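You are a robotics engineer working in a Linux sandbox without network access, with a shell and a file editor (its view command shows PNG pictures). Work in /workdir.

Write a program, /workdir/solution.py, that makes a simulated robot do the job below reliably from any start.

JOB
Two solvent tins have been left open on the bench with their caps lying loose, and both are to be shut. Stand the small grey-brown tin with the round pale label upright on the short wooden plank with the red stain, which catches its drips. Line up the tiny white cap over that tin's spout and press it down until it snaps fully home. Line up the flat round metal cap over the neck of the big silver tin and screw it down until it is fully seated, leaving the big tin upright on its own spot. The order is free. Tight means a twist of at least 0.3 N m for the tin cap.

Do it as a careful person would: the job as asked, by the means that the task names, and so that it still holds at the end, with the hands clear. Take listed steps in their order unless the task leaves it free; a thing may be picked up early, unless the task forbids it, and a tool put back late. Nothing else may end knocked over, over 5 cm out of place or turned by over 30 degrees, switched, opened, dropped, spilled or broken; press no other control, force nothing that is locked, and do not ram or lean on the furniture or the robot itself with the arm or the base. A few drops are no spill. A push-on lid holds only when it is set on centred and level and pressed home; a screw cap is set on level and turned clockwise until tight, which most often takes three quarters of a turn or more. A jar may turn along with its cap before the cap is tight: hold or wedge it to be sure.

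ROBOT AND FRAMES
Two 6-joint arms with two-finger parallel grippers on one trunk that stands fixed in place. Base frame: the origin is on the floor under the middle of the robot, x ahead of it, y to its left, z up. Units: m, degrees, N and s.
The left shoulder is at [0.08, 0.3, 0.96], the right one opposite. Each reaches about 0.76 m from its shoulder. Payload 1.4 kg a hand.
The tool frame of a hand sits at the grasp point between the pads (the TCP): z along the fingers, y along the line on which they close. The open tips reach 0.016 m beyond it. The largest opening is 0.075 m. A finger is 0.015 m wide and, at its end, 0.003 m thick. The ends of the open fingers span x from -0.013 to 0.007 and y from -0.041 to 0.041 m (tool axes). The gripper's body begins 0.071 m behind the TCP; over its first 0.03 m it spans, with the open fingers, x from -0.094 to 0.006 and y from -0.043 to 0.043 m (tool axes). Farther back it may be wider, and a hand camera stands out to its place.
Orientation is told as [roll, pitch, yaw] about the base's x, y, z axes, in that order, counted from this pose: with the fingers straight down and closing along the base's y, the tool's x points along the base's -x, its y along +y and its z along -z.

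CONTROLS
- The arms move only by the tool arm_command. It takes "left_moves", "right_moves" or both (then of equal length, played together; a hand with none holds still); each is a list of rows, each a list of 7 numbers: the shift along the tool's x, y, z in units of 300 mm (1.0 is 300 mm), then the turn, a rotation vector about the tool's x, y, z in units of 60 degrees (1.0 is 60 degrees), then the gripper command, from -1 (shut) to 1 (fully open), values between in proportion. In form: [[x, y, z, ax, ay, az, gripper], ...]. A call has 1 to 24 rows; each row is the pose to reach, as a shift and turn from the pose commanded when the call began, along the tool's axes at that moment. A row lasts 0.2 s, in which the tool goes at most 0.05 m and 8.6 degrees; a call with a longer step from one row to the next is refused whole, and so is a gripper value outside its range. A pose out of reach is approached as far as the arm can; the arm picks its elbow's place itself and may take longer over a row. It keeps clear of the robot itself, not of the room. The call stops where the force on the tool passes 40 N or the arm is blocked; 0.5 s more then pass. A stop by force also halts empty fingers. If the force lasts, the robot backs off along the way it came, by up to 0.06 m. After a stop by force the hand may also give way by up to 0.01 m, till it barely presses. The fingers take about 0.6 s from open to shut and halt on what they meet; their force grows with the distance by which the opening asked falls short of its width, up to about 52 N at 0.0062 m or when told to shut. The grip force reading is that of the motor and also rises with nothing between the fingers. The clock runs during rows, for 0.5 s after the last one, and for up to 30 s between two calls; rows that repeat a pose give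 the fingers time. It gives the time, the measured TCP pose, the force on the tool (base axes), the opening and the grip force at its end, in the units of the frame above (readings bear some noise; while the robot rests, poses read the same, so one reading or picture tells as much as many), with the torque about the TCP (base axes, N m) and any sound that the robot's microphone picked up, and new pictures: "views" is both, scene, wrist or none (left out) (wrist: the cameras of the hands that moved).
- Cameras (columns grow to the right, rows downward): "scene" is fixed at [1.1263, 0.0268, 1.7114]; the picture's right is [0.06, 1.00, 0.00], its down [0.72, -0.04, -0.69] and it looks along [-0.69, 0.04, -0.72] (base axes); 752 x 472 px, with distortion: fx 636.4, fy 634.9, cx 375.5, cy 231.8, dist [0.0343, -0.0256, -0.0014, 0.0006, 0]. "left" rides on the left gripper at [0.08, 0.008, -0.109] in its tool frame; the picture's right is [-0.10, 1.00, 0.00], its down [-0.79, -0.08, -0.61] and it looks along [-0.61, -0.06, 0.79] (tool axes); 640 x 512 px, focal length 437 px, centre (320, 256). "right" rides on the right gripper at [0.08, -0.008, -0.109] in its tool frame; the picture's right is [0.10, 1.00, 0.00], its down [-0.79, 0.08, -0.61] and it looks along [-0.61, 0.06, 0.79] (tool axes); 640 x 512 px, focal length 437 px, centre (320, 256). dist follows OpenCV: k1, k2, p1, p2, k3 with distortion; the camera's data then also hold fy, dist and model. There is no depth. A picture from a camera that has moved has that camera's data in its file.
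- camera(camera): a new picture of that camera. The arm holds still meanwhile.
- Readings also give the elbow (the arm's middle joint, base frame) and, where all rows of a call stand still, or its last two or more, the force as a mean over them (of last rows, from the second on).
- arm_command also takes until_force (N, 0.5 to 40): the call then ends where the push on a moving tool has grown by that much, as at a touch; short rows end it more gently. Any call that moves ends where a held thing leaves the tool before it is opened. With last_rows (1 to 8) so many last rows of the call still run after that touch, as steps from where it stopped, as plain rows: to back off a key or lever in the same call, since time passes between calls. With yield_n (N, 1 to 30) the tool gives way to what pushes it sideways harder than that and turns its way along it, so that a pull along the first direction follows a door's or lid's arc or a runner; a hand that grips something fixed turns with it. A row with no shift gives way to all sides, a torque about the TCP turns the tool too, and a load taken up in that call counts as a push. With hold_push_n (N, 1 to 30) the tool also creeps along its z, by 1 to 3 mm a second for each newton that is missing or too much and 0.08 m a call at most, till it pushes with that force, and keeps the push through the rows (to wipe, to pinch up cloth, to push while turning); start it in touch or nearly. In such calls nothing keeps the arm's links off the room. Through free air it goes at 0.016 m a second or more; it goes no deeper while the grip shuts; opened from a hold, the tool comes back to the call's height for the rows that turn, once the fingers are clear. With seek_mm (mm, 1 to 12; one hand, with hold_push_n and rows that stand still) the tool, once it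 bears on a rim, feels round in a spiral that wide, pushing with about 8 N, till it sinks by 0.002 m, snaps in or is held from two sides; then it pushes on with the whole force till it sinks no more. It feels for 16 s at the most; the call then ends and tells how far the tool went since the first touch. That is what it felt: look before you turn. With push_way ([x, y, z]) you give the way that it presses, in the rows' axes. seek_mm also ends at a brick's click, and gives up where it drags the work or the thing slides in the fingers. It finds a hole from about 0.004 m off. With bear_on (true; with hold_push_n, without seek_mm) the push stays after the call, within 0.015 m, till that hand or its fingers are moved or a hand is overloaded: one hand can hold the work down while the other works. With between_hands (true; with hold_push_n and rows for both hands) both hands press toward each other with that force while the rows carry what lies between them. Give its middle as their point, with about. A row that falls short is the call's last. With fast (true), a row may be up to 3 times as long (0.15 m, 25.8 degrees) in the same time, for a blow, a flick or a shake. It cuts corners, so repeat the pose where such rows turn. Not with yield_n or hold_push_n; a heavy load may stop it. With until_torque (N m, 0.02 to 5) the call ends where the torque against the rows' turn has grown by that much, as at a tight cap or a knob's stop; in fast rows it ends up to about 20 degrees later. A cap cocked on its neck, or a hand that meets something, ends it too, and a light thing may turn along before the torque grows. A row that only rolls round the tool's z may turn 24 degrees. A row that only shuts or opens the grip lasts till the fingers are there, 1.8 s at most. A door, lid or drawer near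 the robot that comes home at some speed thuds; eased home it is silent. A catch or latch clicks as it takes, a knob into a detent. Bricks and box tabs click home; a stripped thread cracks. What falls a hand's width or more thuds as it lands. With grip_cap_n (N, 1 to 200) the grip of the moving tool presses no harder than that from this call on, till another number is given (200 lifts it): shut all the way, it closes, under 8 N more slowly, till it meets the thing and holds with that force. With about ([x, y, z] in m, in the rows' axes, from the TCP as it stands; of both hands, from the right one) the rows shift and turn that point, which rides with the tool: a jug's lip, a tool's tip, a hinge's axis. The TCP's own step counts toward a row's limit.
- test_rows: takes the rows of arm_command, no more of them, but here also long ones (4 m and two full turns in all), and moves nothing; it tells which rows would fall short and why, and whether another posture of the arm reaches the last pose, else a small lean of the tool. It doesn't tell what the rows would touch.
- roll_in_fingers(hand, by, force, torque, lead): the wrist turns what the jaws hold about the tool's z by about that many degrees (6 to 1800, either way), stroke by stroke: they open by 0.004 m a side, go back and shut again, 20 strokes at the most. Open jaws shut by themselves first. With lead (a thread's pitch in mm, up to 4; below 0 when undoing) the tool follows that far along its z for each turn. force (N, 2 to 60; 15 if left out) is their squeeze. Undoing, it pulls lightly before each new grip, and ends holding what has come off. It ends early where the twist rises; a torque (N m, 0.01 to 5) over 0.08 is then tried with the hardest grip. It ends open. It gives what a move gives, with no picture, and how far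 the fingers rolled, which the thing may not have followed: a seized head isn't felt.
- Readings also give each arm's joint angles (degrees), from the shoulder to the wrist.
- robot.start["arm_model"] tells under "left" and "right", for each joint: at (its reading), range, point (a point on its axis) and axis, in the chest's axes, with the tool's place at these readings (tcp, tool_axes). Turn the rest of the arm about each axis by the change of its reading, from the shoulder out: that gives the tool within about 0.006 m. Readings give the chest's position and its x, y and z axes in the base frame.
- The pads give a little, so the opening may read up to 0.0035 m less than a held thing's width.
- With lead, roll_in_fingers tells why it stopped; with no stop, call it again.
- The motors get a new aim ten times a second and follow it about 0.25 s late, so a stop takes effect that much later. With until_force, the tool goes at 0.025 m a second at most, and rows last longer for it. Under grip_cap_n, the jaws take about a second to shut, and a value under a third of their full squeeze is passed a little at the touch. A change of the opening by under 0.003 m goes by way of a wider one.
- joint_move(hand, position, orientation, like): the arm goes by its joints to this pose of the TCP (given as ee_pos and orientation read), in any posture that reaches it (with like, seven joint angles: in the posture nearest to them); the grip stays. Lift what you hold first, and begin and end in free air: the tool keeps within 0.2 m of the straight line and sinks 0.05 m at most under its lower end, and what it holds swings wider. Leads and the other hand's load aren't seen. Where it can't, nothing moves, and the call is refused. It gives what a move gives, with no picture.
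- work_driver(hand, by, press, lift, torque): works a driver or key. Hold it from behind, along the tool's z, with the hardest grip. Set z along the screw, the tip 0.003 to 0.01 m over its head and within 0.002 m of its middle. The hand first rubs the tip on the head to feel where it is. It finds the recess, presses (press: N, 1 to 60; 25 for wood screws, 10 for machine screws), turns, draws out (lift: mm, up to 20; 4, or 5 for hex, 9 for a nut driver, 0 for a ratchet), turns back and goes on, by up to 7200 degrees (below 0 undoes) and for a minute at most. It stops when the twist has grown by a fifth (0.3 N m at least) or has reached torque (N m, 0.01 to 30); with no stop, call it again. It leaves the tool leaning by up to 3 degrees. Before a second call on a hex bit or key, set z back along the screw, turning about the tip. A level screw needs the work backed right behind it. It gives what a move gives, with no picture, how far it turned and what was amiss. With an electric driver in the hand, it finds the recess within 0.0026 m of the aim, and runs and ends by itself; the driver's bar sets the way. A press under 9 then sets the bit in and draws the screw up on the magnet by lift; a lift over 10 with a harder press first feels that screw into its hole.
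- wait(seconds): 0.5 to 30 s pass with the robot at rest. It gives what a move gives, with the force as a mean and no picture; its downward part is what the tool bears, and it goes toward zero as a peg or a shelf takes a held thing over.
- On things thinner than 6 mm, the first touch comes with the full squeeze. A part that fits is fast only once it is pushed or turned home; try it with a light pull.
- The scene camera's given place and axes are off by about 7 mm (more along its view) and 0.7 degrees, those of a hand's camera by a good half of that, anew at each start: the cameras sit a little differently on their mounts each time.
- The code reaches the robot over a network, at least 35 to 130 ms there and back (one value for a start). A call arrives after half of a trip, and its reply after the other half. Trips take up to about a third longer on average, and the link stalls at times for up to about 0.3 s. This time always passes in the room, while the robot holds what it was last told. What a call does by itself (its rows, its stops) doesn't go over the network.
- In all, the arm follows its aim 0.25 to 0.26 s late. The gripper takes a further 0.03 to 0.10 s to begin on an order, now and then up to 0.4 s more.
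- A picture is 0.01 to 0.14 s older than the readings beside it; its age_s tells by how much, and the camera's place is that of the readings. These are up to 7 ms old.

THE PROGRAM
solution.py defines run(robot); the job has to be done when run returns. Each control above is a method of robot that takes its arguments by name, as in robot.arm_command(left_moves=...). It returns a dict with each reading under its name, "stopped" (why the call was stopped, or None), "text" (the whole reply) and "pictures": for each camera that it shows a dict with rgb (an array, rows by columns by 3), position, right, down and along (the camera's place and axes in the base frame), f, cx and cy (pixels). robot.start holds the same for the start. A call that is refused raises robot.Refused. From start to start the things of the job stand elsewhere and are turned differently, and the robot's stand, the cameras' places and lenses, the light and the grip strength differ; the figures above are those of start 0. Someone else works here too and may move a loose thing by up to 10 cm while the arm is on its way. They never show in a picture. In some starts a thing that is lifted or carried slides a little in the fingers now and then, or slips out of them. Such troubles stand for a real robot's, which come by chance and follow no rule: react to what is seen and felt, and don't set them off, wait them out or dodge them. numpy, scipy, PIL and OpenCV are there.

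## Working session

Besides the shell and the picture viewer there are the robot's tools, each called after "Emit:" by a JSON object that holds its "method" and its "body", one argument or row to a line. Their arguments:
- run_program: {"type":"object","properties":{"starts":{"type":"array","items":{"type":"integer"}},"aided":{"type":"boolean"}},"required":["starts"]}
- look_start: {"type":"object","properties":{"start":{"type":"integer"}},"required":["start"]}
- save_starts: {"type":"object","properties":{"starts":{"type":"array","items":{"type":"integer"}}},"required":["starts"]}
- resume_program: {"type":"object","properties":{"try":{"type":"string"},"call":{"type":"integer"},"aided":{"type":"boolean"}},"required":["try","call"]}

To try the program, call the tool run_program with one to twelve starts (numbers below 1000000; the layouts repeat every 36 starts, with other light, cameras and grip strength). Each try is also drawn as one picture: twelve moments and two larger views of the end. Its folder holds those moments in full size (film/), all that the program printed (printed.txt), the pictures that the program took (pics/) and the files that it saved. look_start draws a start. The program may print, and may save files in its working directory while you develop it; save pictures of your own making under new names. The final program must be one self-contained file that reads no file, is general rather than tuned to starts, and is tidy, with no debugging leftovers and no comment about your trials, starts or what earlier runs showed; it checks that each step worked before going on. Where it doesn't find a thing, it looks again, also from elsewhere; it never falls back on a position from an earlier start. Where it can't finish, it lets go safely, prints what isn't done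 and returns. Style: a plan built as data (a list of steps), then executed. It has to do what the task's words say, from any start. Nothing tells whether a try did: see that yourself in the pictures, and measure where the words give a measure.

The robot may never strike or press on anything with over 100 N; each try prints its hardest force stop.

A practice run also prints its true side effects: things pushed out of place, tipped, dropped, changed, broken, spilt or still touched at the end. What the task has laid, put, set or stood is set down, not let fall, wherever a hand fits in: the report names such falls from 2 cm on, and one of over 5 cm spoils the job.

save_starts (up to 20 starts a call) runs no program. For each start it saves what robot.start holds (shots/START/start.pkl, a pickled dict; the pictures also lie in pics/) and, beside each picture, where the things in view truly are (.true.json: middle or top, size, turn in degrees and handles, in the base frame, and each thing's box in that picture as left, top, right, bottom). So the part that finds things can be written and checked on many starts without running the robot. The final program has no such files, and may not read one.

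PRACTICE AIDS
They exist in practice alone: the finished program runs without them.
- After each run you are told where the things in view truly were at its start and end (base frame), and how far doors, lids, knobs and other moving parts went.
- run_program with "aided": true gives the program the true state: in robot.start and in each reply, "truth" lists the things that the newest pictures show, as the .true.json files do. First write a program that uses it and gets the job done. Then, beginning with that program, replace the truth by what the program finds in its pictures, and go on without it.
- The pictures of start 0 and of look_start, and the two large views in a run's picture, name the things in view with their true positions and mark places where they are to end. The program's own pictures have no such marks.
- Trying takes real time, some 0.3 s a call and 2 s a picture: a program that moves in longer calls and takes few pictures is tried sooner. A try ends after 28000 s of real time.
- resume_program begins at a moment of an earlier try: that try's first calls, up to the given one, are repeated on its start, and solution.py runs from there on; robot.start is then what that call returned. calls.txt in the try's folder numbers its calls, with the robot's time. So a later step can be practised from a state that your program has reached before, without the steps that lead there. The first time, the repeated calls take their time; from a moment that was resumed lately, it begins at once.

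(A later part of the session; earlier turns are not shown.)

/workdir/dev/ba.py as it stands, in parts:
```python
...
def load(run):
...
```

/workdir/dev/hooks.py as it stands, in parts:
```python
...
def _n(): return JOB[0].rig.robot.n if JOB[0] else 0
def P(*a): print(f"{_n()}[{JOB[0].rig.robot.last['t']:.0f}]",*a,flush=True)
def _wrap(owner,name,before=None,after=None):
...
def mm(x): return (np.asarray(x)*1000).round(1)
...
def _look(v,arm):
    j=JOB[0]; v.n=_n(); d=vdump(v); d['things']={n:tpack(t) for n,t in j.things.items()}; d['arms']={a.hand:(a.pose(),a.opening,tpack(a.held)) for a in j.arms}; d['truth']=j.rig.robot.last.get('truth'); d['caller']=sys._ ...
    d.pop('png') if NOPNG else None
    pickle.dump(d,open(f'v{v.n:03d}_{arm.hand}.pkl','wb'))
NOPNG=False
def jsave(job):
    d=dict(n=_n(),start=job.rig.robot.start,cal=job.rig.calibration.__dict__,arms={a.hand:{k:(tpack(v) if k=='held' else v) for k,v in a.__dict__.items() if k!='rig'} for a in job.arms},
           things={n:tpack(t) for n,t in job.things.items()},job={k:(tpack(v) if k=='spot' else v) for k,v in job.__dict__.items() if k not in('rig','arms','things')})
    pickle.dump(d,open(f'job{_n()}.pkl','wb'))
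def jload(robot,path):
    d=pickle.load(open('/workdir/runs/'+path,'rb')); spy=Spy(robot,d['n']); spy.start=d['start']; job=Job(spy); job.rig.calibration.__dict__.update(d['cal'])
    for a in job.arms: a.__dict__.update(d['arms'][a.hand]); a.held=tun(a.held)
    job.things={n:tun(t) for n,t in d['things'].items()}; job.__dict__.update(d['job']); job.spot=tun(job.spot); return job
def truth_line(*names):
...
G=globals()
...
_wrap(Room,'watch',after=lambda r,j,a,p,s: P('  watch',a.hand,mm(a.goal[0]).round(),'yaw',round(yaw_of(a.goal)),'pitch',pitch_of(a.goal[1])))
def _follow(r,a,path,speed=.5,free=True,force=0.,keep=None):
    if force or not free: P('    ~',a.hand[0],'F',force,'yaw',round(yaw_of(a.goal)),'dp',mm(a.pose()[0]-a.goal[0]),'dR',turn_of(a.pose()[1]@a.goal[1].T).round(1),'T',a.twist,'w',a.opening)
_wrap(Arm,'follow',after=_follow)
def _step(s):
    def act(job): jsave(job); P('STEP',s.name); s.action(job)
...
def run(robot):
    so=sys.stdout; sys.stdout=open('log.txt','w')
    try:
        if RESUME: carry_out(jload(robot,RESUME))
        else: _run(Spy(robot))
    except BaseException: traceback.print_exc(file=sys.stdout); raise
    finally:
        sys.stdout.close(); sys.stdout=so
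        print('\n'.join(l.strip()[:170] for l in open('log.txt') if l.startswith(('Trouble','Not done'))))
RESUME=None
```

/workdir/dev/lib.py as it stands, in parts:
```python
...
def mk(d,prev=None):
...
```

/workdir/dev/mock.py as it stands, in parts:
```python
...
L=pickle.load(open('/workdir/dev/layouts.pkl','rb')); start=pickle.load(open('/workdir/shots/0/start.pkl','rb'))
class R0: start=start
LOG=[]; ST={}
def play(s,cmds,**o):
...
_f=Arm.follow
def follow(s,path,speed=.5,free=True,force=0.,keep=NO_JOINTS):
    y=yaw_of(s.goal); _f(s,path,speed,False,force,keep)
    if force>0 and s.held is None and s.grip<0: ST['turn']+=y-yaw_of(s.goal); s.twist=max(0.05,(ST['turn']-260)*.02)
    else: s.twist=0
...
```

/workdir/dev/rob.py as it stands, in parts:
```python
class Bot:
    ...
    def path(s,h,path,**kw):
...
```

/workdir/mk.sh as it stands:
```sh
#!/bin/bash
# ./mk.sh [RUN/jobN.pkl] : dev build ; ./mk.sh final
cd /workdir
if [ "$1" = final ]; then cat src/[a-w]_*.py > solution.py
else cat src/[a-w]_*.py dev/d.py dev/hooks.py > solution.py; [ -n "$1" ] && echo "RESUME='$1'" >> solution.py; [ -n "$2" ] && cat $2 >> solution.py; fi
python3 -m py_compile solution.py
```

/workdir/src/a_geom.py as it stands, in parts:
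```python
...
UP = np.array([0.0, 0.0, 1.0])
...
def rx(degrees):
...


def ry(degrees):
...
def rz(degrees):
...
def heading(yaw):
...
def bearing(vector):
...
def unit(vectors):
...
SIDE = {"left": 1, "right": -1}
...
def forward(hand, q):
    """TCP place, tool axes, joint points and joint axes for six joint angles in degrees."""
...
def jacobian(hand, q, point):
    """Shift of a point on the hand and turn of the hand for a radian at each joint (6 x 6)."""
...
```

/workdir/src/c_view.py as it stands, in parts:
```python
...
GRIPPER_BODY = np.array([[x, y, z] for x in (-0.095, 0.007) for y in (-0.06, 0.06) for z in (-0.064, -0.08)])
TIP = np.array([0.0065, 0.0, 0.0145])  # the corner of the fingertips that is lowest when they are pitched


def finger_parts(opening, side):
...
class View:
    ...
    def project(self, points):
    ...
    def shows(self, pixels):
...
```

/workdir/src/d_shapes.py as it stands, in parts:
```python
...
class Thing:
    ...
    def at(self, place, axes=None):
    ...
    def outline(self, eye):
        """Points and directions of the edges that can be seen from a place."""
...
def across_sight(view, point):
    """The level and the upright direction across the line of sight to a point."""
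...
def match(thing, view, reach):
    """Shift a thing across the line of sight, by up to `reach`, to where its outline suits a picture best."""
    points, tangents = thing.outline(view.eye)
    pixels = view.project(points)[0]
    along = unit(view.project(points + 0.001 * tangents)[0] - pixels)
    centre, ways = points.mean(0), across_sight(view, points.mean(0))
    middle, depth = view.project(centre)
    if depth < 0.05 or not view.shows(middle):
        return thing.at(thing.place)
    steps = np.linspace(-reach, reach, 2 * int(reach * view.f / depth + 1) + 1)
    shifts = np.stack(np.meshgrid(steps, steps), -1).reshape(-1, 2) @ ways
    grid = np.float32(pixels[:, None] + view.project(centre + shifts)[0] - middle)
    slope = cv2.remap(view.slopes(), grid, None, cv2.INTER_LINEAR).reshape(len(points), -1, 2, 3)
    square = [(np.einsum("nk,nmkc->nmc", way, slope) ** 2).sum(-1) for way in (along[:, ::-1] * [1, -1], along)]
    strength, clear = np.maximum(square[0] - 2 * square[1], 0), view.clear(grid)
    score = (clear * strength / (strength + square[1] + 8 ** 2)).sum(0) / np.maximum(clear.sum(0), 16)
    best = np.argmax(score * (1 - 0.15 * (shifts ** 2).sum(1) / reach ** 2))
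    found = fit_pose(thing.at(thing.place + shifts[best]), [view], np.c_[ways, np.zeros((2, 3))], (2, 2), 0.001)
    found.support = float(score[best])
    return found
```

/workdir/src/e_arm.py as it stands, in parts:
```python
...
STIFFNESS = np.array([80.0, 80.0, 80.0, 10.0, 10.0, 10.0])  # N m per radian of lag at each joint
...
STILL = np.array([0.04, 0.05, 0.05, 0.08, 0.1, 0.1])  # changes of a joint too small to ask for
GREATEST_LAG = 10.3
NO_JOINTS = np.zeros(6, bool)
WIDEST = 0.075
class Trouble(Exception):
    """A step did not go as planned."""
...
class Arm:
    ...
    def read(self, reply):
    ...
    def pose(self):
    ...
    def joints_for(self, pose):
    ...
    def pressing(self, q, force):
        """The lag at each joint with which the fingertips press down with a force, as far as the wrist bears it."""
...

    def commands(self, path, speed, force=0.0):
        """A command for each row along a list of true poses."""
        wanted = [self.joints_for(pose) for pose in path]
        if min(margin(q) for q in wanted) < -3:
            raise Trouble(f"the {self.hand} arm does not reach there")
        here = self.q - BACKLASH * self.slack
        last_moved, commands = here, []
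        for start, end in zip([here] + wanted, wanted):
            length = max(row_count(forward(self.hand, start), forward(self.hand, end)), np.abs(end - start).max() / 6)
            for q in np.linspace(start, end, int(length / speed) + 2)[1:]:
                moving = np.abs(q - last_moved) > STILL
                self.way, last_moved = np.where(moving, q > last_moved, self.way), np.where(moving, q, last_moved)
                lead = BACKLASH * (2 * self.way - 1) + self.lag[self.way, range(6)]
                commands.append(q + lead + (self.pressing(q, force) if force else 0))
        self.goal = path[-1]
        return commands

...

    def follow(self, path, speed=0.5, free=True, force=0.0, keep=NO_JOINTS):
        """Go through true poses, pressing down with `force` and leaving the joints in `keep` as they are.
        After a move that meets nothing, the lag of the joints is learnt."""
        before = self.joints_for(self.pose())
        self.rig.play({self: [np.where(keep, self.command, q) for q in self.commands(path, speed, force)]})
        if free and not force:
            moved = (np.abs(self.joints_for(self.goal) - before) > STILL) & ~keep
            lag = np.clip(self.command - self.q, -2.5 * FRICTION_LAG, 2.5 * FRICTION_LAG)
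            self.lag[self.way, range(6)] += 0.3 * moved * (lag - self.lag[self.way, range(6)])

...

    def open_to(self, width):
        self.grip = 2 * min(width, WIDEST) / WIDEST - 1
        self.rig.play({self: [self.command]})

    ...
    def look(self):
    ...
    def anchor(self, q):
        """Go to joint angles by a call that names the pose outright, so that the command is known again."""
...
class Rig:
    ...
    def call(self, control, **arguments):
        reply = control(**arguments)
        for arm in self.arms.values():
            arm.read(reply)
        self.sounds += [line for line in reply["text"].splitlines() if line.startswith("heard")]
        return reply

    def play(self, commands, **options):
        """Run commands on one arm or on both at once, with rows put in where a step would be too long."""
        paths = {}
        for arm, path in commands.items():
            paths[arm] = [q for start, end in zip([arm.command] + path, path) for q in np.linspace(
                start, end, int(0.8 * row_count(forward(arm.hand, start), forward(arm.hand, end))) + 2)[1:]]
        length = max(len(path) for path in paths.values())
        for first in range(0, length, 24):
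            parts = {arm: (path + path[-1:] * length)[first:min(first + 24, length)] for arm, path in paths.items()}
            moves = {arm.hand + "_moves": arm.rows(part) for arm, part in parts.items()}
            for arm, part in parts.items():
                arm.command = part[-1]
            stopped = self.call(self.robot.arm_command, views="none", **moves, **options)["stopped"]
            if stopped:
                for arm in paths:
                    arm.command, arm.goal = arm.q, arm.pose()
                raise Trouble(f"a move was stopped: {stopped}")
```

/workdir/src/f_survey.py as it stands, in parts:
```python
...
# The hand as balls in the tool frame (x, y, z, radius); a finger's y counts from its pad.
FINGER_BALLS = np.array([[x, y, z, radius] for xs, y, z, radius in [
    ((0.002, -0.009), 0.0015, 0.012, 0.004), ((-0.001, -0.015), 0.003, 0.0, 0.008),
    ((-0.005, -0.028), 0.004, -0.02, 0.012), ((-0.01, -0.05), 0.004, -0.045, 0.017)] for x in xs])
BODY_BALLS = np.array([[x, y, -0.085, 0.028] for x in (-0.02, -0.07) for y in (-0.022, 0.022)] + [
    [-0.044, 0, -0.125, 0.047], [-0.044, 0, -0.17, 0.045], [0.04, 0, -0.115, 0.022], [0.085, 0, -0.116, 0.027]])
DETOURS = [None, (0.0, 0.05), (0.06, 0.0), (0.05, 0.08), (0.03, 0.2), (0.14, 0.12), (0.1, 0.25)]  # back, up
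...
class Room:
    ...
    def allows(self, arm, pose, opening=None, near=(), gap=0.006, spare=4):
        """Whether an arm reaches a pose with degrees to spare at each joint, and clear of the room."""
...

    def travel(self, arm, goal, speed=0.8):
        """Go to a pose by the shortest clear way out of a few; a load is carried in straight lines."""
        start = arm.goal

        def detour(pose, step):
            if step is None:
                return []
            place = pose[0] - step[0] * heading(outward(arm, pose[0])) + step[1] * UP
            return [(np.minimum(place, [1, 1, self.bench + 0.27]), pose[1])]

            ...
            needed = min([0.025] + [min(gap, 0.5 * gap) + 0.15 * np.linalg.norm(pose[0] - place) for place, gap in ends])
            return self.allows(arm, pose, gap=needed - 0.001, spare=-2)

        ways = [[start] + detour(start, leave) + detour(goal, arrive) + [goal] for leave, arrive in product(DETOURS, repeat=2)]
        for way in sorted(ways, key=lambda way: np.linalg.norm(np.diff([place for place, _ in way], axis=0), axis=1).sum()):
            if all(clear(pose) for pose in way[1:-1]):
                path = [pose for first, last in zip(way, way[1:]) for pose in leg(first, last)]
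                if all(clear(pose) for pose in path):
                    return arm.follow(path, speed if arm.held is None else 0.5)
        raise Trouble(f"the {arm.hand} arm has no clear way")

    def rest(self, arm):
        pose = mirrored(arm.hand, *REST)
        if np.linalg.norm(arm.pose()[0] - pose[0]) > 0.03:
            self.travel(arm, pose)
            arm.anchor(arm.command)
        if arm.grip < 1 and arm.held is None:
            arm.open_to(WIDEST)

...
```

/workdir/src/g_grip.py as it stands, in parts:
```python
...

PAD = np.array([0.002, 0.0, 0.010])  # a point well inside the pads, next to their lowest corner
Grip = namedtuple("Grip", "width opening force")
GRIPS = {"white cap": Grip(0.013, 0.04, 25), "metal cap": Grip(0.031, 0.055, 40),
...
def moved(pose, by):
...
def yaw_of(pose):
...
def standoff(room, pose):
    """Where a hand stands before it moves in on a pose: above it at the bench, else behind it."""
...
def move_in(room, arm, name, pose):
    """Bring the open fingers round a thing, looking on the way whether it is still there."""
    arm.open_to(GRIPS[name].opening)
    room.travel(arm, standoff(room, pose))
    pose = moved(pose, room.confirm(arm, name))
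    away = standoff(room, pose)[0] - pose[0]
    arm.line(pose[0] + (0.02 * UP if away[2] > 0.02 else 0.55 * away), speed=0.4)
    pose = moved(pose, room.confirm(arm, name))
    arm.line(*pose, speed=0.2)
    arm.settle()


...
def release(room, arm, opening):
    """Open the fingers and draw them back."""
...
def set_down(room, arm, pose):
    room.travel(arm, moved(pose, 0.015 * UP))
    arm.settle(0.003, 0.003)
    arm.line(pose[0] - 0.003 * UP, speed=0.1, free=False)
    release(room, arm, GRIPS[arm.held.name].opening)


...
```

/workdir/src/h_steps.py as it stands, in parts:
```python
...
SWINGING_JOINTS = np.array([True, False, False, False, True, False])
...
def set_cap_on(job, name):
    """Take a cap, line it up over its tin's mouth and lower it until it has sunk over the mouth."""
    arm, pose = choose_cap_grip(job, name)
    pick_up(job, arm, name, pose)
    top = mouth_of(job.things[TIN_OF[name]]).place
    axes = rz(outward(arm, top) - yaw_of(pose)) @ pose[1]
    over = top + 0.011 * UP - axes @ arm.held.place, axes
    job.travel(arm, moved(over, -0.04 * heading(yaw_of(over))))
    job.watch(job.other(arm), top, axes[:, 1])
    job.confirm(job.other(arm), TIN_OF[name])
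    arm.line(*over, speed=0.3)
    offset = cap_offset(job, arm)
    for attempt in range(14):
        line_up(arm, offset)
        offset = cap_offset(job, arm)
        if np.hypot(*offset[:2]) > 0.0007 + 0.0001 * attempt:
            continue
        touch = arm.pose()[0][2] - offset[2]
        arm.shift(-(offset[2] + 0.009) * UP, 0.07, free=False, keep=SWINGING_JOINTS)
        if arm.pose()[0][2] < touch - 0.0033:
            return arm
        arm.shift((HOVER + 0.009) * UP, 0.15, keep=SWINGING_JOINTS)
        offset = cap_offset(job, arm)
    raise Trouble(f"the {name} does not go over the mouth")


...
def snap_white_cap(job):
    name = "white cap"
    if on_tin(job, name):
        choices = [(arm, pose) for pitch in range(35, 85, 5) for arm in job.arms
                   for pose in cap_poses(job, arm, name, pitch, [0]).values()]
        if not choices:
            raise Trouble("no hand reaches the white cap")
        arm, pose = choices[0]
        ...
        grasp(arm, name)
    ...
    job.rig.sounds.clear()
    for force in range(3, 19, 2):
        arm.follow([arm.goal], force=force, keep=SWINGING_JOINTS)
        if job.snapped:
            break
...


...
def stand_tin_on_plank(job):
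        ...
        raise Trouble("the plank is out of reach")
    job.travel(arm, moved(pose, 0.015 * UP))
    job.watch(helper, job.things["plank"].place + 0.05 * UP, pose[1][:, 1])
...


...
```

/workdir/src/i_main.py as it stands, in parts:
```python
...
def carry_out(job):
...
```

View /workdir/pics/a.png

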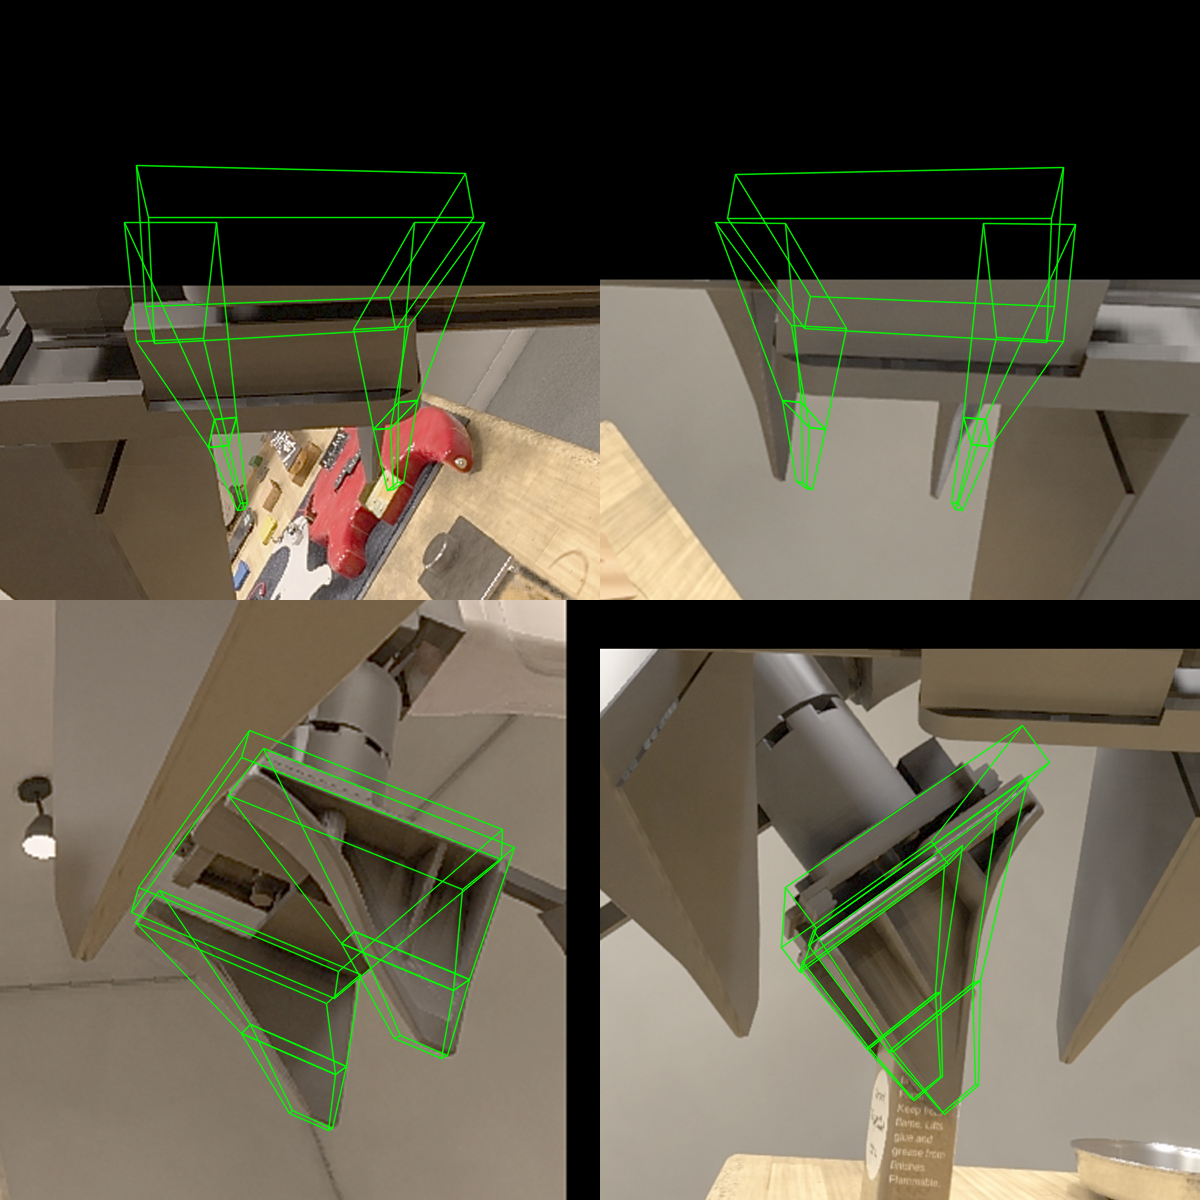

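```bash
cd /workdir && . env.sh && python3 - <<'E'
import re
def sub(f,a,b,n=1):
    s=open(f).read(); assert a in s,(f,a); open(f,'w').write(s.replace(a,b) if n==0 else s.replace(a,b,n))
sub('src/f_survey.py','''FINGER_BALLS = np.array([[x, y, z, radius] for xs, y, z, radius in [
    ((0.002, -0.009), 0.0015, 0.012, 0.004), ((-0.001, -0.015), 0.003, 0.0, 0.008),
    ((-0.005, -0.028), 0.004, -0.02, 0.012), ((-0.01, -0.05), 0.004, -0.045, 0.017)] for x in xs])
''','''FINGER_BALLS = np.array([[x, y, z, radius] for xs, y, z, radius in [
    ((0.002, -0.01), 0.0015, 0.012, 0.004), ((0.001, -0.019), 0.003, 0.0, 0.006),
    ((0.0, -0.016, -0.032), 0.004, -0.017, 0.008), ((-0.003, -0.026, -0.05), 0.008, -0.037, 0.011),
    ((-0.004, -0.032, -0.06, -0.088), 0.016, -0.063, 0.016)] for x in xs])
''')
sub('src/d_shapes.py','''    points, tangents = thing.outline(view.eye)
    pixels = view.project(points)[0]
    along = unit(view.project(points + 0.001 * tangents)[0] - pixels)
    centre, ways = points.mean(0), across_sight(view, points.mean(0))
    middle, depth = view.project(centre)
    if depth < 0.05 or not view.shows(middle):
        return thing.at(thing.place)
''','''    points, tangents = thing.outline(view.eye)
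    pixels, depths = view.project(points)
    shown = view.shows(pixels) & (depths > 0.05)
    if shown.sum() < 10:
        return thing.at(thing.place)
    points, pixels = points[shown], pixels[shown]
    along = unit(view.project(points + 0.001 * tangents[shown])[0] - pixels)
    centre, ways = points.mean(0), across_sight(view, points.mean(0))
    middle, depth = view.project(centre)
''')
sub('src/e_arm.py','''        reply = control(**arguments)
''','''        try:
            reply = control(**arguments)
        except self.robot.Refused as refusal:
            raise Trouble(f"a move was refused: {refusal}") from refusal
''')
sub('src/e_arm.py','''                    arm.command, arm.goal = arm.q, arm.pose()
''','''                    arm.anchor(arm.q)
''')
# hooks: state with each view
sub('dev/hooks.py',"    d.pop('png') if NOPNG else None\n","    d['state']=jstate(j)\n")
sub('dev/hooks.py','''def jsave(job):
    d=dict(n=_n(),start=job.rig.robot.start,cal=job.rig.calibration.__dict__,arms=''','''def jsave(job):
    pickle.dump(dict(start=job.rig.robot.start,cal=job.rig.calibration.__dict__),open('base.pkl','wb')) if not os.path.exists('base.pkl') else None
    pickle.dump(dict(state=jstate(job)),open(f'job{_n()}.pkl','wb'))
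def jstate(job):
    return dict(n=_n(),arms=''')
sub('dev/hooks.py',"    pickle.dump(d,open(f'job{_n()}.pkl','wb'))\n","")
sub('dev/hooks.py',"d=pickle.load(open('/workdir/runs/'+path,'rb')); spy","d=pickle.load(open('/workdir/runs/'+path,'rb')); d=d if 'cal' in d else d['state']|pickle.load(open('/workdir/runs/'+os.path.dirname(path)+'/base.pkl','rb')); spy")
sub('dev/hooks.py',"'T',a.twist,'w',a.opening)","'T',a.twist,'w',a.opening,'f',a.rig.robot.last[a.hand+'_contact_force'])")
sub('dev/hooks.py',"        if RESUME: carry_out(jload(robot,RESUME))","        if RESUME: G.get('experiment',carry_out)(jload(robot,RESUME))")
E
cat > dev/e15.py <<'E'
def experiment(job):
    arm=job.arms[0]; arm.read(job.rig.robot.r.start); job.rig.robot.n=56; arm.grip=-1.; arm.anchor(arm.q)
    globals()['GREATEST_LAG']=40
    def rep(tag):
        arm.look(); r=job.rig.robot.last; P(tag,'dp',mm(arm.pose()[0]-arm.goal[0]),'f',r['left_contact_force'],truth_line('spout cap','naphtha tin'))
    rep('start')
    for F in (3,5,7,8,9,10,11,12):
        arm.follow([arm.goal],force=F); rep(F)
    base=arm.joints_for(arm.goal)
    for F in (16,20,24,28,32):
        lag=arm.pressing(base,F); P('pulse',F,lag)
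        try: job.rig.play({arm:[base+lag*4/F,base+lag,base+lag,base+lag*4/F]})
        except Trouble as t: P(t)
        rep(F)
    release(job,arm,.04)
E
./mk.sh 022_start26/job32.pkl dev/e15.py; python3 dev/mock.py "[26,9,31,1]" "[0]"
```

```text
26 +0.00  l:wc y-26 p40 w0.21/0 l:st y0 p45 h0.07 w0.24/0 r:mc y29 p46 w0.24/0 l:bt y-90 p78 h0.13 st45/-40 r:mc y57 p50 |m11 10s  
9 +0.00  l:wc y-15 p61 w0.21/0 l:st y0 p65 h0.07 w0.30/24 r:mc y16 p67 w0.21/0 st45/-45 r:mc y59 p80 SLIDE[-2.  1.]-75 r:mc y14 p65 l:bt y-65 p85 h0.13 st40/-20 r:mc y55 p75 SLIDE[ 2. -1.]-90 r:mc y25 p65 |m6 12s  
31 +0.00  r:wc y32 p64 w0.21/0 l:st y0 p75 h0.09 w0.24/0 r:mc y18 p64 w0.27/12 st45/-45 r:mc y50 p80 SLIDE[-5.  4.]-65 r:mc y5 p65 l:bt y-65 p85 h0.12 st45/-15 r:mc y54 p70 SLIDE[ 5. -4.]-90 r:mc y9 p65 |m7 15s  
1 +0.00  l:wc y-21 p55 w0.21/0 l:st y0 p55 h0.07 l:st y0 p55 h0.07 l:st y0 p55 h0.07 r:mc y24 p58 w0.24/0 st45/-45 r:mc y55 p70 SLIDE[-2.  1.]-75 r:mc y10 p55 l:bt y-65 p78 h0.13 st45/-10 r:mc y57 p65 SLIDE[ 2. -1.]-90 r:mc y12 p55 |m0 21s NOT DONE ['press the whit', 'stand the smal'] {'the right arm has no clear way.'}
```

Emit:
{"method": "resume_program", "body": {
  "try": "022_start26",
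  "call": 56,
  "aided": true
}}

```text
start 26: the program ran to its end; ended at 121 s after 30 calls; force stops 0; side effects: none; picture: runs/023_start26/film.png
truly, at the start (base frame, m): naphtha tin middle [0.52, 0.03, 0.962], turned -90.0 degrees; finish test plank middle [0.498, 0.31, 0.91], turned -110.0 degrees; thinner tin middle [0.54, -0.17, 0.993], turned -90.0 degrees; spout cap middle [0.47, 0.1, 0.908], turned -90.0 degrees; tin cap middle [0.48, -0.07, 0.906], turned -90.0 degrees; nine volt battery middle [0.71, 0.185, 0.924], turned -90.0 degrees; grimy bridge cover middle [0.725, 0.35, 0.908], turned -78.0 degrees; spare pickup middle [0.73, 0.25, 0.908], turned -82.0 degrees; solder spool middle [0.72, -0.18, 0.917], turned -150.0 degrees
truly, at the end (base frame, m): naphtha tin middle [0.52, 0.03, 0.962], turned -90.0 degrees; finish test plank middle [0.498, 0.31, 0.91], turned -110.0 degrees; thinner tin middle [0.54, -0.17, 0.993], turned -90.0 degrees; spout cap middle [0.52, 0.03, 1.02], turned -96.0 degrees; tin cap middle [0.48, -0.07, 0.906], turned -90.0 degrees; nine volt battery middle [0.71, 0.185, 0.924], turned -90.0 degrees; red probe lead middle [0.753, 0.095, 0.903]; black probe lead middle [0.755, -0.002, 0.903]; wiring block middle [0.73, -0.085, 0.916], turned -90.0 degrees; nine volt battery middle [0.77, 0.185, 0.924], turned -80.0 degrees; solder spool middle [0.72, -0.18, 0.917], turned -150.0 degrees; grimy bridge cover middle [0.725, 0.35, 0.908], turned -78.0 degrees; red test probe middle [0.896, 0.125, 0.905], turned -90.0 degrees; black test probe middle [0.896, -0.028, 0.905], turned -90.0 degrees; brass wool pot middle [0.82, -0.19, 0.913], turned -90.0 degrees
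```

```bash
cd /workdir && cat runs/023_start26/log.txt | cut -c1-220
```

```text
58[94] start dp [ 0.4 -0.2 -0. ] f [2.2, -1.9, 2.0] spout cap:[[0.521, 0.029, 1.022], -96.0, 1, [1.013, 1.03]] naphtha tin:[[0.521, 0.03, 0.963], -90.0, 0, [0.9, 1.025]]
59[95]     ~ l F 3 yaw -32 dp [-1.1  0.4 -0.5] dR [0.2 0.2 0. ] T -0.03 w 0.0121 f [1.9, -1.6, 3.3]
60[95] 3 dp [-1.   0.3 -0.7] f [1.9, -1.6, 3.3] spout cap:[[0.52, 0.03, 1.021], -96.0, 1, [1.013, 1.03]] naphtha tin:[[0.52, 0.03, 0.962], -90.0, 0, [0.9, 1.025]]
61[96]     ~ l F 5 yaw -32 dp [-1.1  0.7 -1. ] dR [0.1 0.2 0.1] T 0.02 w 0.0121 f [5.2, -3.2, 7.5]
62[96] 5 dp [-0.8  0.9 -1.4] f [5.2, -3.2, 7.5] spout cap:[[0.52, 0.03, 1.021], -96.0, 1, [1.013, 1.029]] naphtha tin:[[0.52, 0.03, 0.962], -90.0, 0, [0.9, 1.025]]
63[97]     ~ l F 7 yaw -32 dp [-1.1  1.1 -2.3] dR [ 0.3  0.4 -0.1] T 0.0 w 0.0121 f [-6.3, 3.8, 3.3]
64[97] 7 dp [-0.9  0.9 -2.5] f [-6.3, 3.8, 3.3] spout cap:[[0.52, 0.03, 1.021], -96.0, 1, [1.013, 1.029]] naphtha tin:[[0.52, 0.03, 0.962], -90.0, 0, [0.9, 1.025]]
65[98]     ~ l F 8 yaw -32 dp [-1.2  1.2 -1.8] dR [ 0.3  0.3 -0.1] T 0.04 w 0.0121 f [3.9, -2.8, 8.5]
66[98] 8 dp [-1.   1.  -1.9] f [3.9, -2.8, 8.5] spout cap:[[0.52, 0.03, 1.021], -96.0, 1, [1.013, 1.029]] naphtha tin:[[0.52, 0.03, 0.962], -90.0, 0, [0.9, 1.025]]
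67[100]     ~ l F 9 yaw -32 dp [-1.2  1.1 -2.6] dR [ 0.4  0.7 -0. ] T 0.0 w 0.0121 f [-4.7, 2.0, 7.2]
68[100] 9 dp [-0.8  1.  -2.8] f [-4.7, 2.0, 7.2] spout cap:[[0.52, 0.03, 1.021], -96.0, 1, [1.013, 1.029]] naphtha tin:[[0.52, 0.03, 0.962], -90.0, 0, [0.9, 1.025]]
   >> 69 heard: snap
69[101]     ~ l F 10 yaw -32 dp [-1.8  1.  -3.7] dR [0.3 0.8 0.1] T 0.02 w 0.0121 f [1.0, -0.5, 8.9]
70[101] 10 dp [-1.7  1.  -3.5] f [1.0, -0.5, 8.9] spout cap:[[0.52, 0.03, 1.02], -96.0, 1, [1.012, 1.028]] naphtha tin:[[0.52, 0.03, 0.962], -90.0, 0, [0.9, 1.025]]
71[102]     ~ l F 11 yaw -32 dp [-2.   1.1 -3.8] dR [ 0.5  0.7 -0.3] T 0.05 w 0.0121 f [-3.4, 3.2, 4.7]
72[102] 11 dp [-1.9  1.  -4.1] f [-3.4, 3.2, 4.7] spout cap:[[0.52, 0.03, 1.02], -97.0, 1, [1.012, 1.028]] naphtha tin:[[0.52, 0.03, 0.962], -90.0, 0, [0.9, 1.025]]
73[103]     ~ l F 12 yaw -32 dp [-1.9  1.  -3.8] dR [ 0.4  0.9 -0.1] T -0.04 w 0.0121 f [1.8, -0.1, 10.8]
74[103] 12 dp [-2.   1.3 -3.8] f [1.8, -0.1, 10.8] spout cap:[[0.52, 0.03, 1.02], -96.0, 1, [1.012, 1.028]] naphtha tin:[[0.52, 0.03, 0.962], -90.0, 0, [0.9, 1.025]]
74[103] pulse 16 [ 0.    5.89  4.23 11.5   0.26  0.1 ]
76[105] 16 dp [-1.2  0.7 -2.6] f [-2.1, 1.5, 2.3] spout cap:[[0.52, 0.03, 1.02], -96.0, 1, [1.012, 1.028]] naphtha tin:[[0.52, 0.03, 0.962], -90.0, 0, [0.9, 1.025]]
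76[105] pulse 20 [ 0.    7.37  5.29 14.38  0.33  0.12]
78[108] 20 dp [-1.1  0.5 -1.8] f [6.1, -3.0, 7.3] spout cap:[[0.52, 0.03, 1.02], -96.0, 1, [1.012, 1.028]] naphtha tin:[[0.52, 0.03, 0.962], -90.0, 0, [0.9, 1.025]]
78[108] pulse 24 [ 0.    8.84  6.35 17.25  0.39  0.14]
80[111] 24 dp [-1.5  0.8 -2.3] f [-6.7, 2.5, -0.2] spout cap:[[0.52, 0.03, 1.02], -96.0, 1, [1.012, 1.028]] naphtha tin:[[0.52, 0.03, 0.963], -90.0, 0, [0.9, 1.025]]
80[111] pulse 28 [ 0.   10.32  7.41 20.13  0.46  0.17]
82[114] 28 dp [-1.2  0.8 -2.6] f [-7.2, 5.1, -1.4] spout cap:[[0.52, 0.03, 1.02], -96.0, 1, [1.012, 1.028]] naphtha tin:[[0.52, 0.03, 0.962], -90.0, 0, [0.9, 1.025]]
82[114] pulse 32 [ 0.   11.79  8.47 23.01  0.53  0.19]
84[117] 32 dp [-1.   0.7 -2.8] f [-5.0, 3.4, 1.2] spout cap:[[0.52, 0.03, 1.02], -96.0, 1, [1.012, 1.028]] naphtha tin:[[0.52, 0.03, 0.962], -90.0, 0, [0.9, 1.025]]
84[117]   release left
86[121]     ~ l F 0.0 yaw -32 dp [ 1.2 -0.9 -1.7] dR [ 0.2 -0.1 -0. ] T 0.02 w 0.0404 f [7.0, -4.7, 3.7]
```

```bash
cd /workdir && . env.sh
cat > dev/sub.py <<'E'
def sub(f,a,b):
    f='/workdir/'+f; s=open(f).read(); assert s.count(a)==1,(f,s.count(a),a); open(f,'w').write(s.replace(a,b))
def subdef(f,name,new):
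    """replace a top-level def or a method by its name"""
    import re
    f='/workdir/'+f; s=open(f).read(); m=re.search(r'^( *)def '+name+r'\(.*?(?=\n+(?:\1(?:def |class |@)|\S)|\n*\Z)',s,re.S|re.M); assert m,name
    open(f,'w').write(s[:m.start()]+new.strip('\n')+s[m.end():])
E
python3 - <<'E'
exec(open('/workdir/dev/sub.py').read())
subdef('src/e_arm.py','pressing','''
    def bearing_lag(self, q, force, twist=0.0, most=STEADY_LAG):
        """The lag at each joint with which the fingertips press down and twist clockwise, as far as the wrist bears it."""
        place, axes = forward(self.hand, q)[:2]
        lag = -np.degrees([force, twist] @ jacobian(self.hand, q, place + axes @ PAD)[[2, 5]] / STIFFNESS)
        return lag / max(1.0, np.abs(lag).max() / most)
''')
sub('src/e_arm.py',"GREATEST_LAG = 10.3\n","STEADY_LAG, BRIEF_LAG = 10.0, 21.0  # degrees of lag that a joint bears for long, and for a moment\n")
sub('src/e_arm.py',"def commands(self, path, speed, force=0.0):","def commands(self, path, speed, force=0.0, twist=0.0):")
sub('src/e_arm.py',"(self.pressing(q, force) if force else 0)","(self.bearing_lag(q, force, twist) if force or twist else 0)")
sub('src/e_arm.py',"free=True, force=0.0, keep=NO_JOINTS):","free=True, force=0.0, twist=0.0, keep=NO_JOINTS):")
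sub('src/e_arm.py',"self.commands(path, speed, force)]","self.commands(path, speed, force, twist)]")
sub('src/e_arm.py',"        if free and not force:","        if free and not force and not twist:")
sub('src/e_arm.py',"    def open_to(self, width):",'''    def press(self, force):
        """Press down for a moment."""
        lag = self.bearing_lag(self.q, force, most=BRIEF_LAG)
        self.rig.play({self: [self.command + share * lag for share in (0.25, 0.5, 1, 1, 0.5, 0)]})

    def open_to(self, width):''')
sub('src/g_grip.py',"PAD = np.array([0.002, 0.0, 0.010])  # a point well inside the pads, next to their lowest corner\n","")
sub('src/c_view.py',"when they are pitched\n","when they are pitched\nPAD = np.array([0.002, 0.0, 0.010])  # a point well inside the pads, next to that corner\n")
sub('src/h_steps.py','''    for force in range(3, 19, 2):
        arm.follow([arm.goal], force=force, keep=SWINGING_JOINTS)
''','''    for force in range(5, 26, 4):
        arm.press(force)
''')
# route / travel / watch
sub('src/f_survey.py','''    def travel(self, arm, goal, speed=0.8):
        """Go to a pose by the shortest clear way out of a few; a load is carried in straight lines."""''','''    def route(self, arm, goal):
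        """The shortest clear path to a pose out of a few, or None; a load is carried in straight lines."""''')
sub('src/f_survey.py','''                    return arm.follow(path, speed if arm.held is None else 0.5)
        raise Trouble(f"the {arm.hand} arm has no clear way")
''','''                    return path
        return None

    def travel(self, arm, goals):
        """Go to the first of some poses to which there is a clear way."""
        path = next(filter(None, (self.route(arm, goal) for goal in goals)), None)
        if path is None:
            raise Trouble(f"the {arm.hand} arm has no clear way")
        arm.follow(path, 0.8 if arm.held is None else 0.5)
''')
sub('src/f_survey.py',"self.travel(arm, pose)","self.travel(arm, [pose])")
subdef('src/f_survey.py','watch','''
    def viewpoints(self, arm, point, sideways):
        """Poses that bring a hand's camera close to a point, to see it as nearly along `sideways` as it can."""
        offset, mount = self.rig.calibration.mount(arm.hand)
        side = SIDE[arm.hand]
        level = bearing(-sideways * np.sign(sideways[1]) * side)
        places = product((0, 12, 24, 36, 48, 60), (0.21, 0.24, 0.27, 0.3, 0.34, 0.38, 0.43, 0.5), (14, 24))
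        for askew, distance, dip in sorted(places, key=lambda p: p[1] / np.cos(np.radians(p[0])) + 0.002 * p[2]):
            axes = rz(level + side * askew) @ ry(dip)
            eye, upside_down = point - distance * axes[:, 0], axes[:, [1, 2, 0]]
            sight = np.linspace(eye, point - 0.08 * axes[:, 0], 20)
            if any(thing.depth(sight).max() > -0.015 for thing in self.things.values()):
                continue
            for roll, (pan, tilt) in product((0, -45, 45, -80, 80), ((0, 15), (16, 15), (-16, 15), (0, 3))):
                tool = upside_down @ rz(side * roll) @ ry(pan) @ rx(-tilt) @ mount.T
                if self.allows(arm, (eye - tool @ offset, tool), gap=0.02):
                    yield eye - tool @ offset, tool
                    break

    def watch(self, arm, point, sideways):
        self.travel(arm, self.viewpoints(arm, point, sideways))
''')
sub('src/g_grip.py',"room.travel(arm, standoff(room, pose))","room.travel(arm, [standoff(room, pose)])")
sub('src/g_grip.py',"room.travel(arm, moved(pose, 0.015 * UP))","room.travel(arm, [moved(pose, 0.015 * UP)])")
sub('src/h_steps.py',"job.travel(arm, moved(over, -0.04 * heading(yaw_of(over))))","job.travel(arm, [moved(over, -0.04 * heading(yaw_of(over)))])")
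sub('src/h_steps.py',"job.travel(arm, moved(pose, 0.015 * UP))","job.travel(arm, [moved(pose, 0.015 * UP)])")
sub('dev/hooks.py',"def _follow(r,a,path,speed=.5,free=True,force=0.,keep=None):\n    if force or not free: P('    ~',a.hand[0],'F',force,","def _follow(r,a,path,speed=.5,free=True,force=0.,twist=0.,keep=None):\n    if force or twist or not free: P('    ~',a.hand[0],'F',force,'tw',round(twist,2),")
sub('dev/hooks.py',"_wrap(Arm,'follow',after=_follow)","_wrap(Arm,'follow',after=_follow)\n_wrap(Arm,'press',after=lambda r,a,f: P('    press',f,mm(a.pose()[0]-a.goal[0])))")
sub('dev/mock.py',"force=0.,keep=NO_JOINTS):\n    y=yaw_of(s.goal); _f(s,path,speed,False,force,keep)","force=0.,twist=0.,keep=NO_JOINTS):\n    y=yaw_of(s.goal); _f(s,path,speed,False,force,twist,keep)")
sub('dev/mock.py',"class R0: start=start","class R0: start=start; Refused=KeyError")
E
python3 dev/mock.py "[1]" "[0,.02]"; ./mk.sh
```

```text
1 +0.00  l:wc y-21 p55 w0.21/0 l:st y0 p55 h0.07 w0.24/12 r:mc y24 p58 w0.21/0 st45/-45 r:mc y55 p70 SLIDE[-2.  1.]-75 r:mc y10 p55 l:bt y-75 p85 h0.13 st45/-30 r:mc y57 p70 SLIDE[ 2. -1.]-90 r:mc y12 p55 |m9 14s  
1 +0.02  l:wc y-21 p58 w0.21/0 l:st y0 p60 h0.07 w0.24/12 r:mc y23 p61 w0.21/0 st45/-45 r:mc y55 p75 SLIDE[-2.  1.]-75 r:mc y10 p60 l:bt y-65 p85 h0.13 st45/-20 r:mc y56 p70 SLIDE[ 2. -1.]-90 r:mc y11 p60 |m9 14s  
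```

Emit:
{"method": "run_program", "body": {
  "starts": [26,9],
  "aided": true
}}

```text
start 26: the program ran to its end; ended at 475 s after 303 calls; force stops 0; side effects: none; picture: runs/024_start26/film.png
truly, at the start (base frame, m): naphtha tin middle [0.52, 0.03, 0.962], turned -90.0 degrees; finish test plank middle [0.498, 0.31, 0.91], turned -110.0 degrees; thinner tin middle [0.54, -0.17, 0.993], turned -90.0 degrees; spout cap middle [0.47, 0.1, 0.908], turned -90.0 degrees; tin cap middle [0.48, -0.07, 0.906], turned -90.0 degrees; nine volt battery middle [0.71, 0.185, 0.924], turned -90.0 degrees; grimy bridge cover middle [0.725, 0.35, 0.908], turned -78.0 degrees; spare pickup middle [0.73, 0.25, 0.908], turned -82.0 degrees; solder spool middle [0.72, -0.18, 0.917], turned -150.0 degrees
truly, at the end (base frame, m): naphtha tin middle [0.5, 0.311, 0.982], turned -88.0 degrees; finish test plank middle [0.498, 0.31, 0.91], turned -110.0 degrees; thinner tin middle [0.539, -0.17, 0.993], turned -90.0 degrees; spout cap middle [0.5, 0.311, 1.04], turned -92.0 degrees; tin cap middle [0.539, -0.195, 1.083], turned -14.0 degrees
truly, parts that move: cleaner start button slides from 0 (shut) to 3 (open) mm: -0 at the start, -0 to -0 on the way, -0 at the end; meter dial turns from 0 (shut) to 100 (open) degrees: 0 at the start, 0 to 0 on the way, 0 at the end
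Trouble with 'stand the small tin on the plank': the left arm has no clear way.

start 9: the program ran to its end; ended at 484 s after 293 calls; force stops 0; side effects: none; picture: runs/024_start9/film.png
truly, at the start (base frame, m): naphtha tin middle [0.67, 0.08, 0.962], turned -90.0 degrees; finish test plank middle [0.747, 0.302, 0.91], turned -121.0 degrees; thinner tin middle [0.69, -0.12, 0.993], turned -90.0 degrees; spout cap middle [0.62, 0.15, 0.908], turned -90.0 degrees; tin cap middle [0.63, -0.02, 0.906], turned -90.0 degrees
truly, at the end (base frame, m): naphtha tin middle [0.749, 0.302, 0.982], turned -87.0 degrees; finish test plank middle [0.747, 0.302, 0.91], turned -121.0 degrees; thinner tin middle [0.688, -0.121, 0.993], turned -90.0 degrees; tin cap middle [0.688, -0.146, 1.085], turned 119.0 degrees; spout cap middle [0.749, 0.302, 1.04], turned -91.0 degrees
truly, parts that move: cleaner start button slides from 0 (shut) to 3 (open) mm: -0 at the start, -0 to -0 on the way, -0 at the end; heat dial turns from 0 (shut) to 240 (open) degrees: 0 at the start, 0 to 0 on the way, 0 at the end
Trouble with 'screw the metal cap tight': a move was stopped: stopped in row 3 (right hand): the arm was blocked; the commanded pose is now the measured one.
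Trouble with 'screw the metal cap tight': a move was stopped: stopped in row 3 (right hand): the arm was blocked; the commanded pose is now the measured one.
Trouble with 'screw the metal cap tight': a move was stopped: stopped in row 3 (right hand): the arm was blocked; the commanded pose is now the measured one.
Not done: screw the metal cap tight.
```

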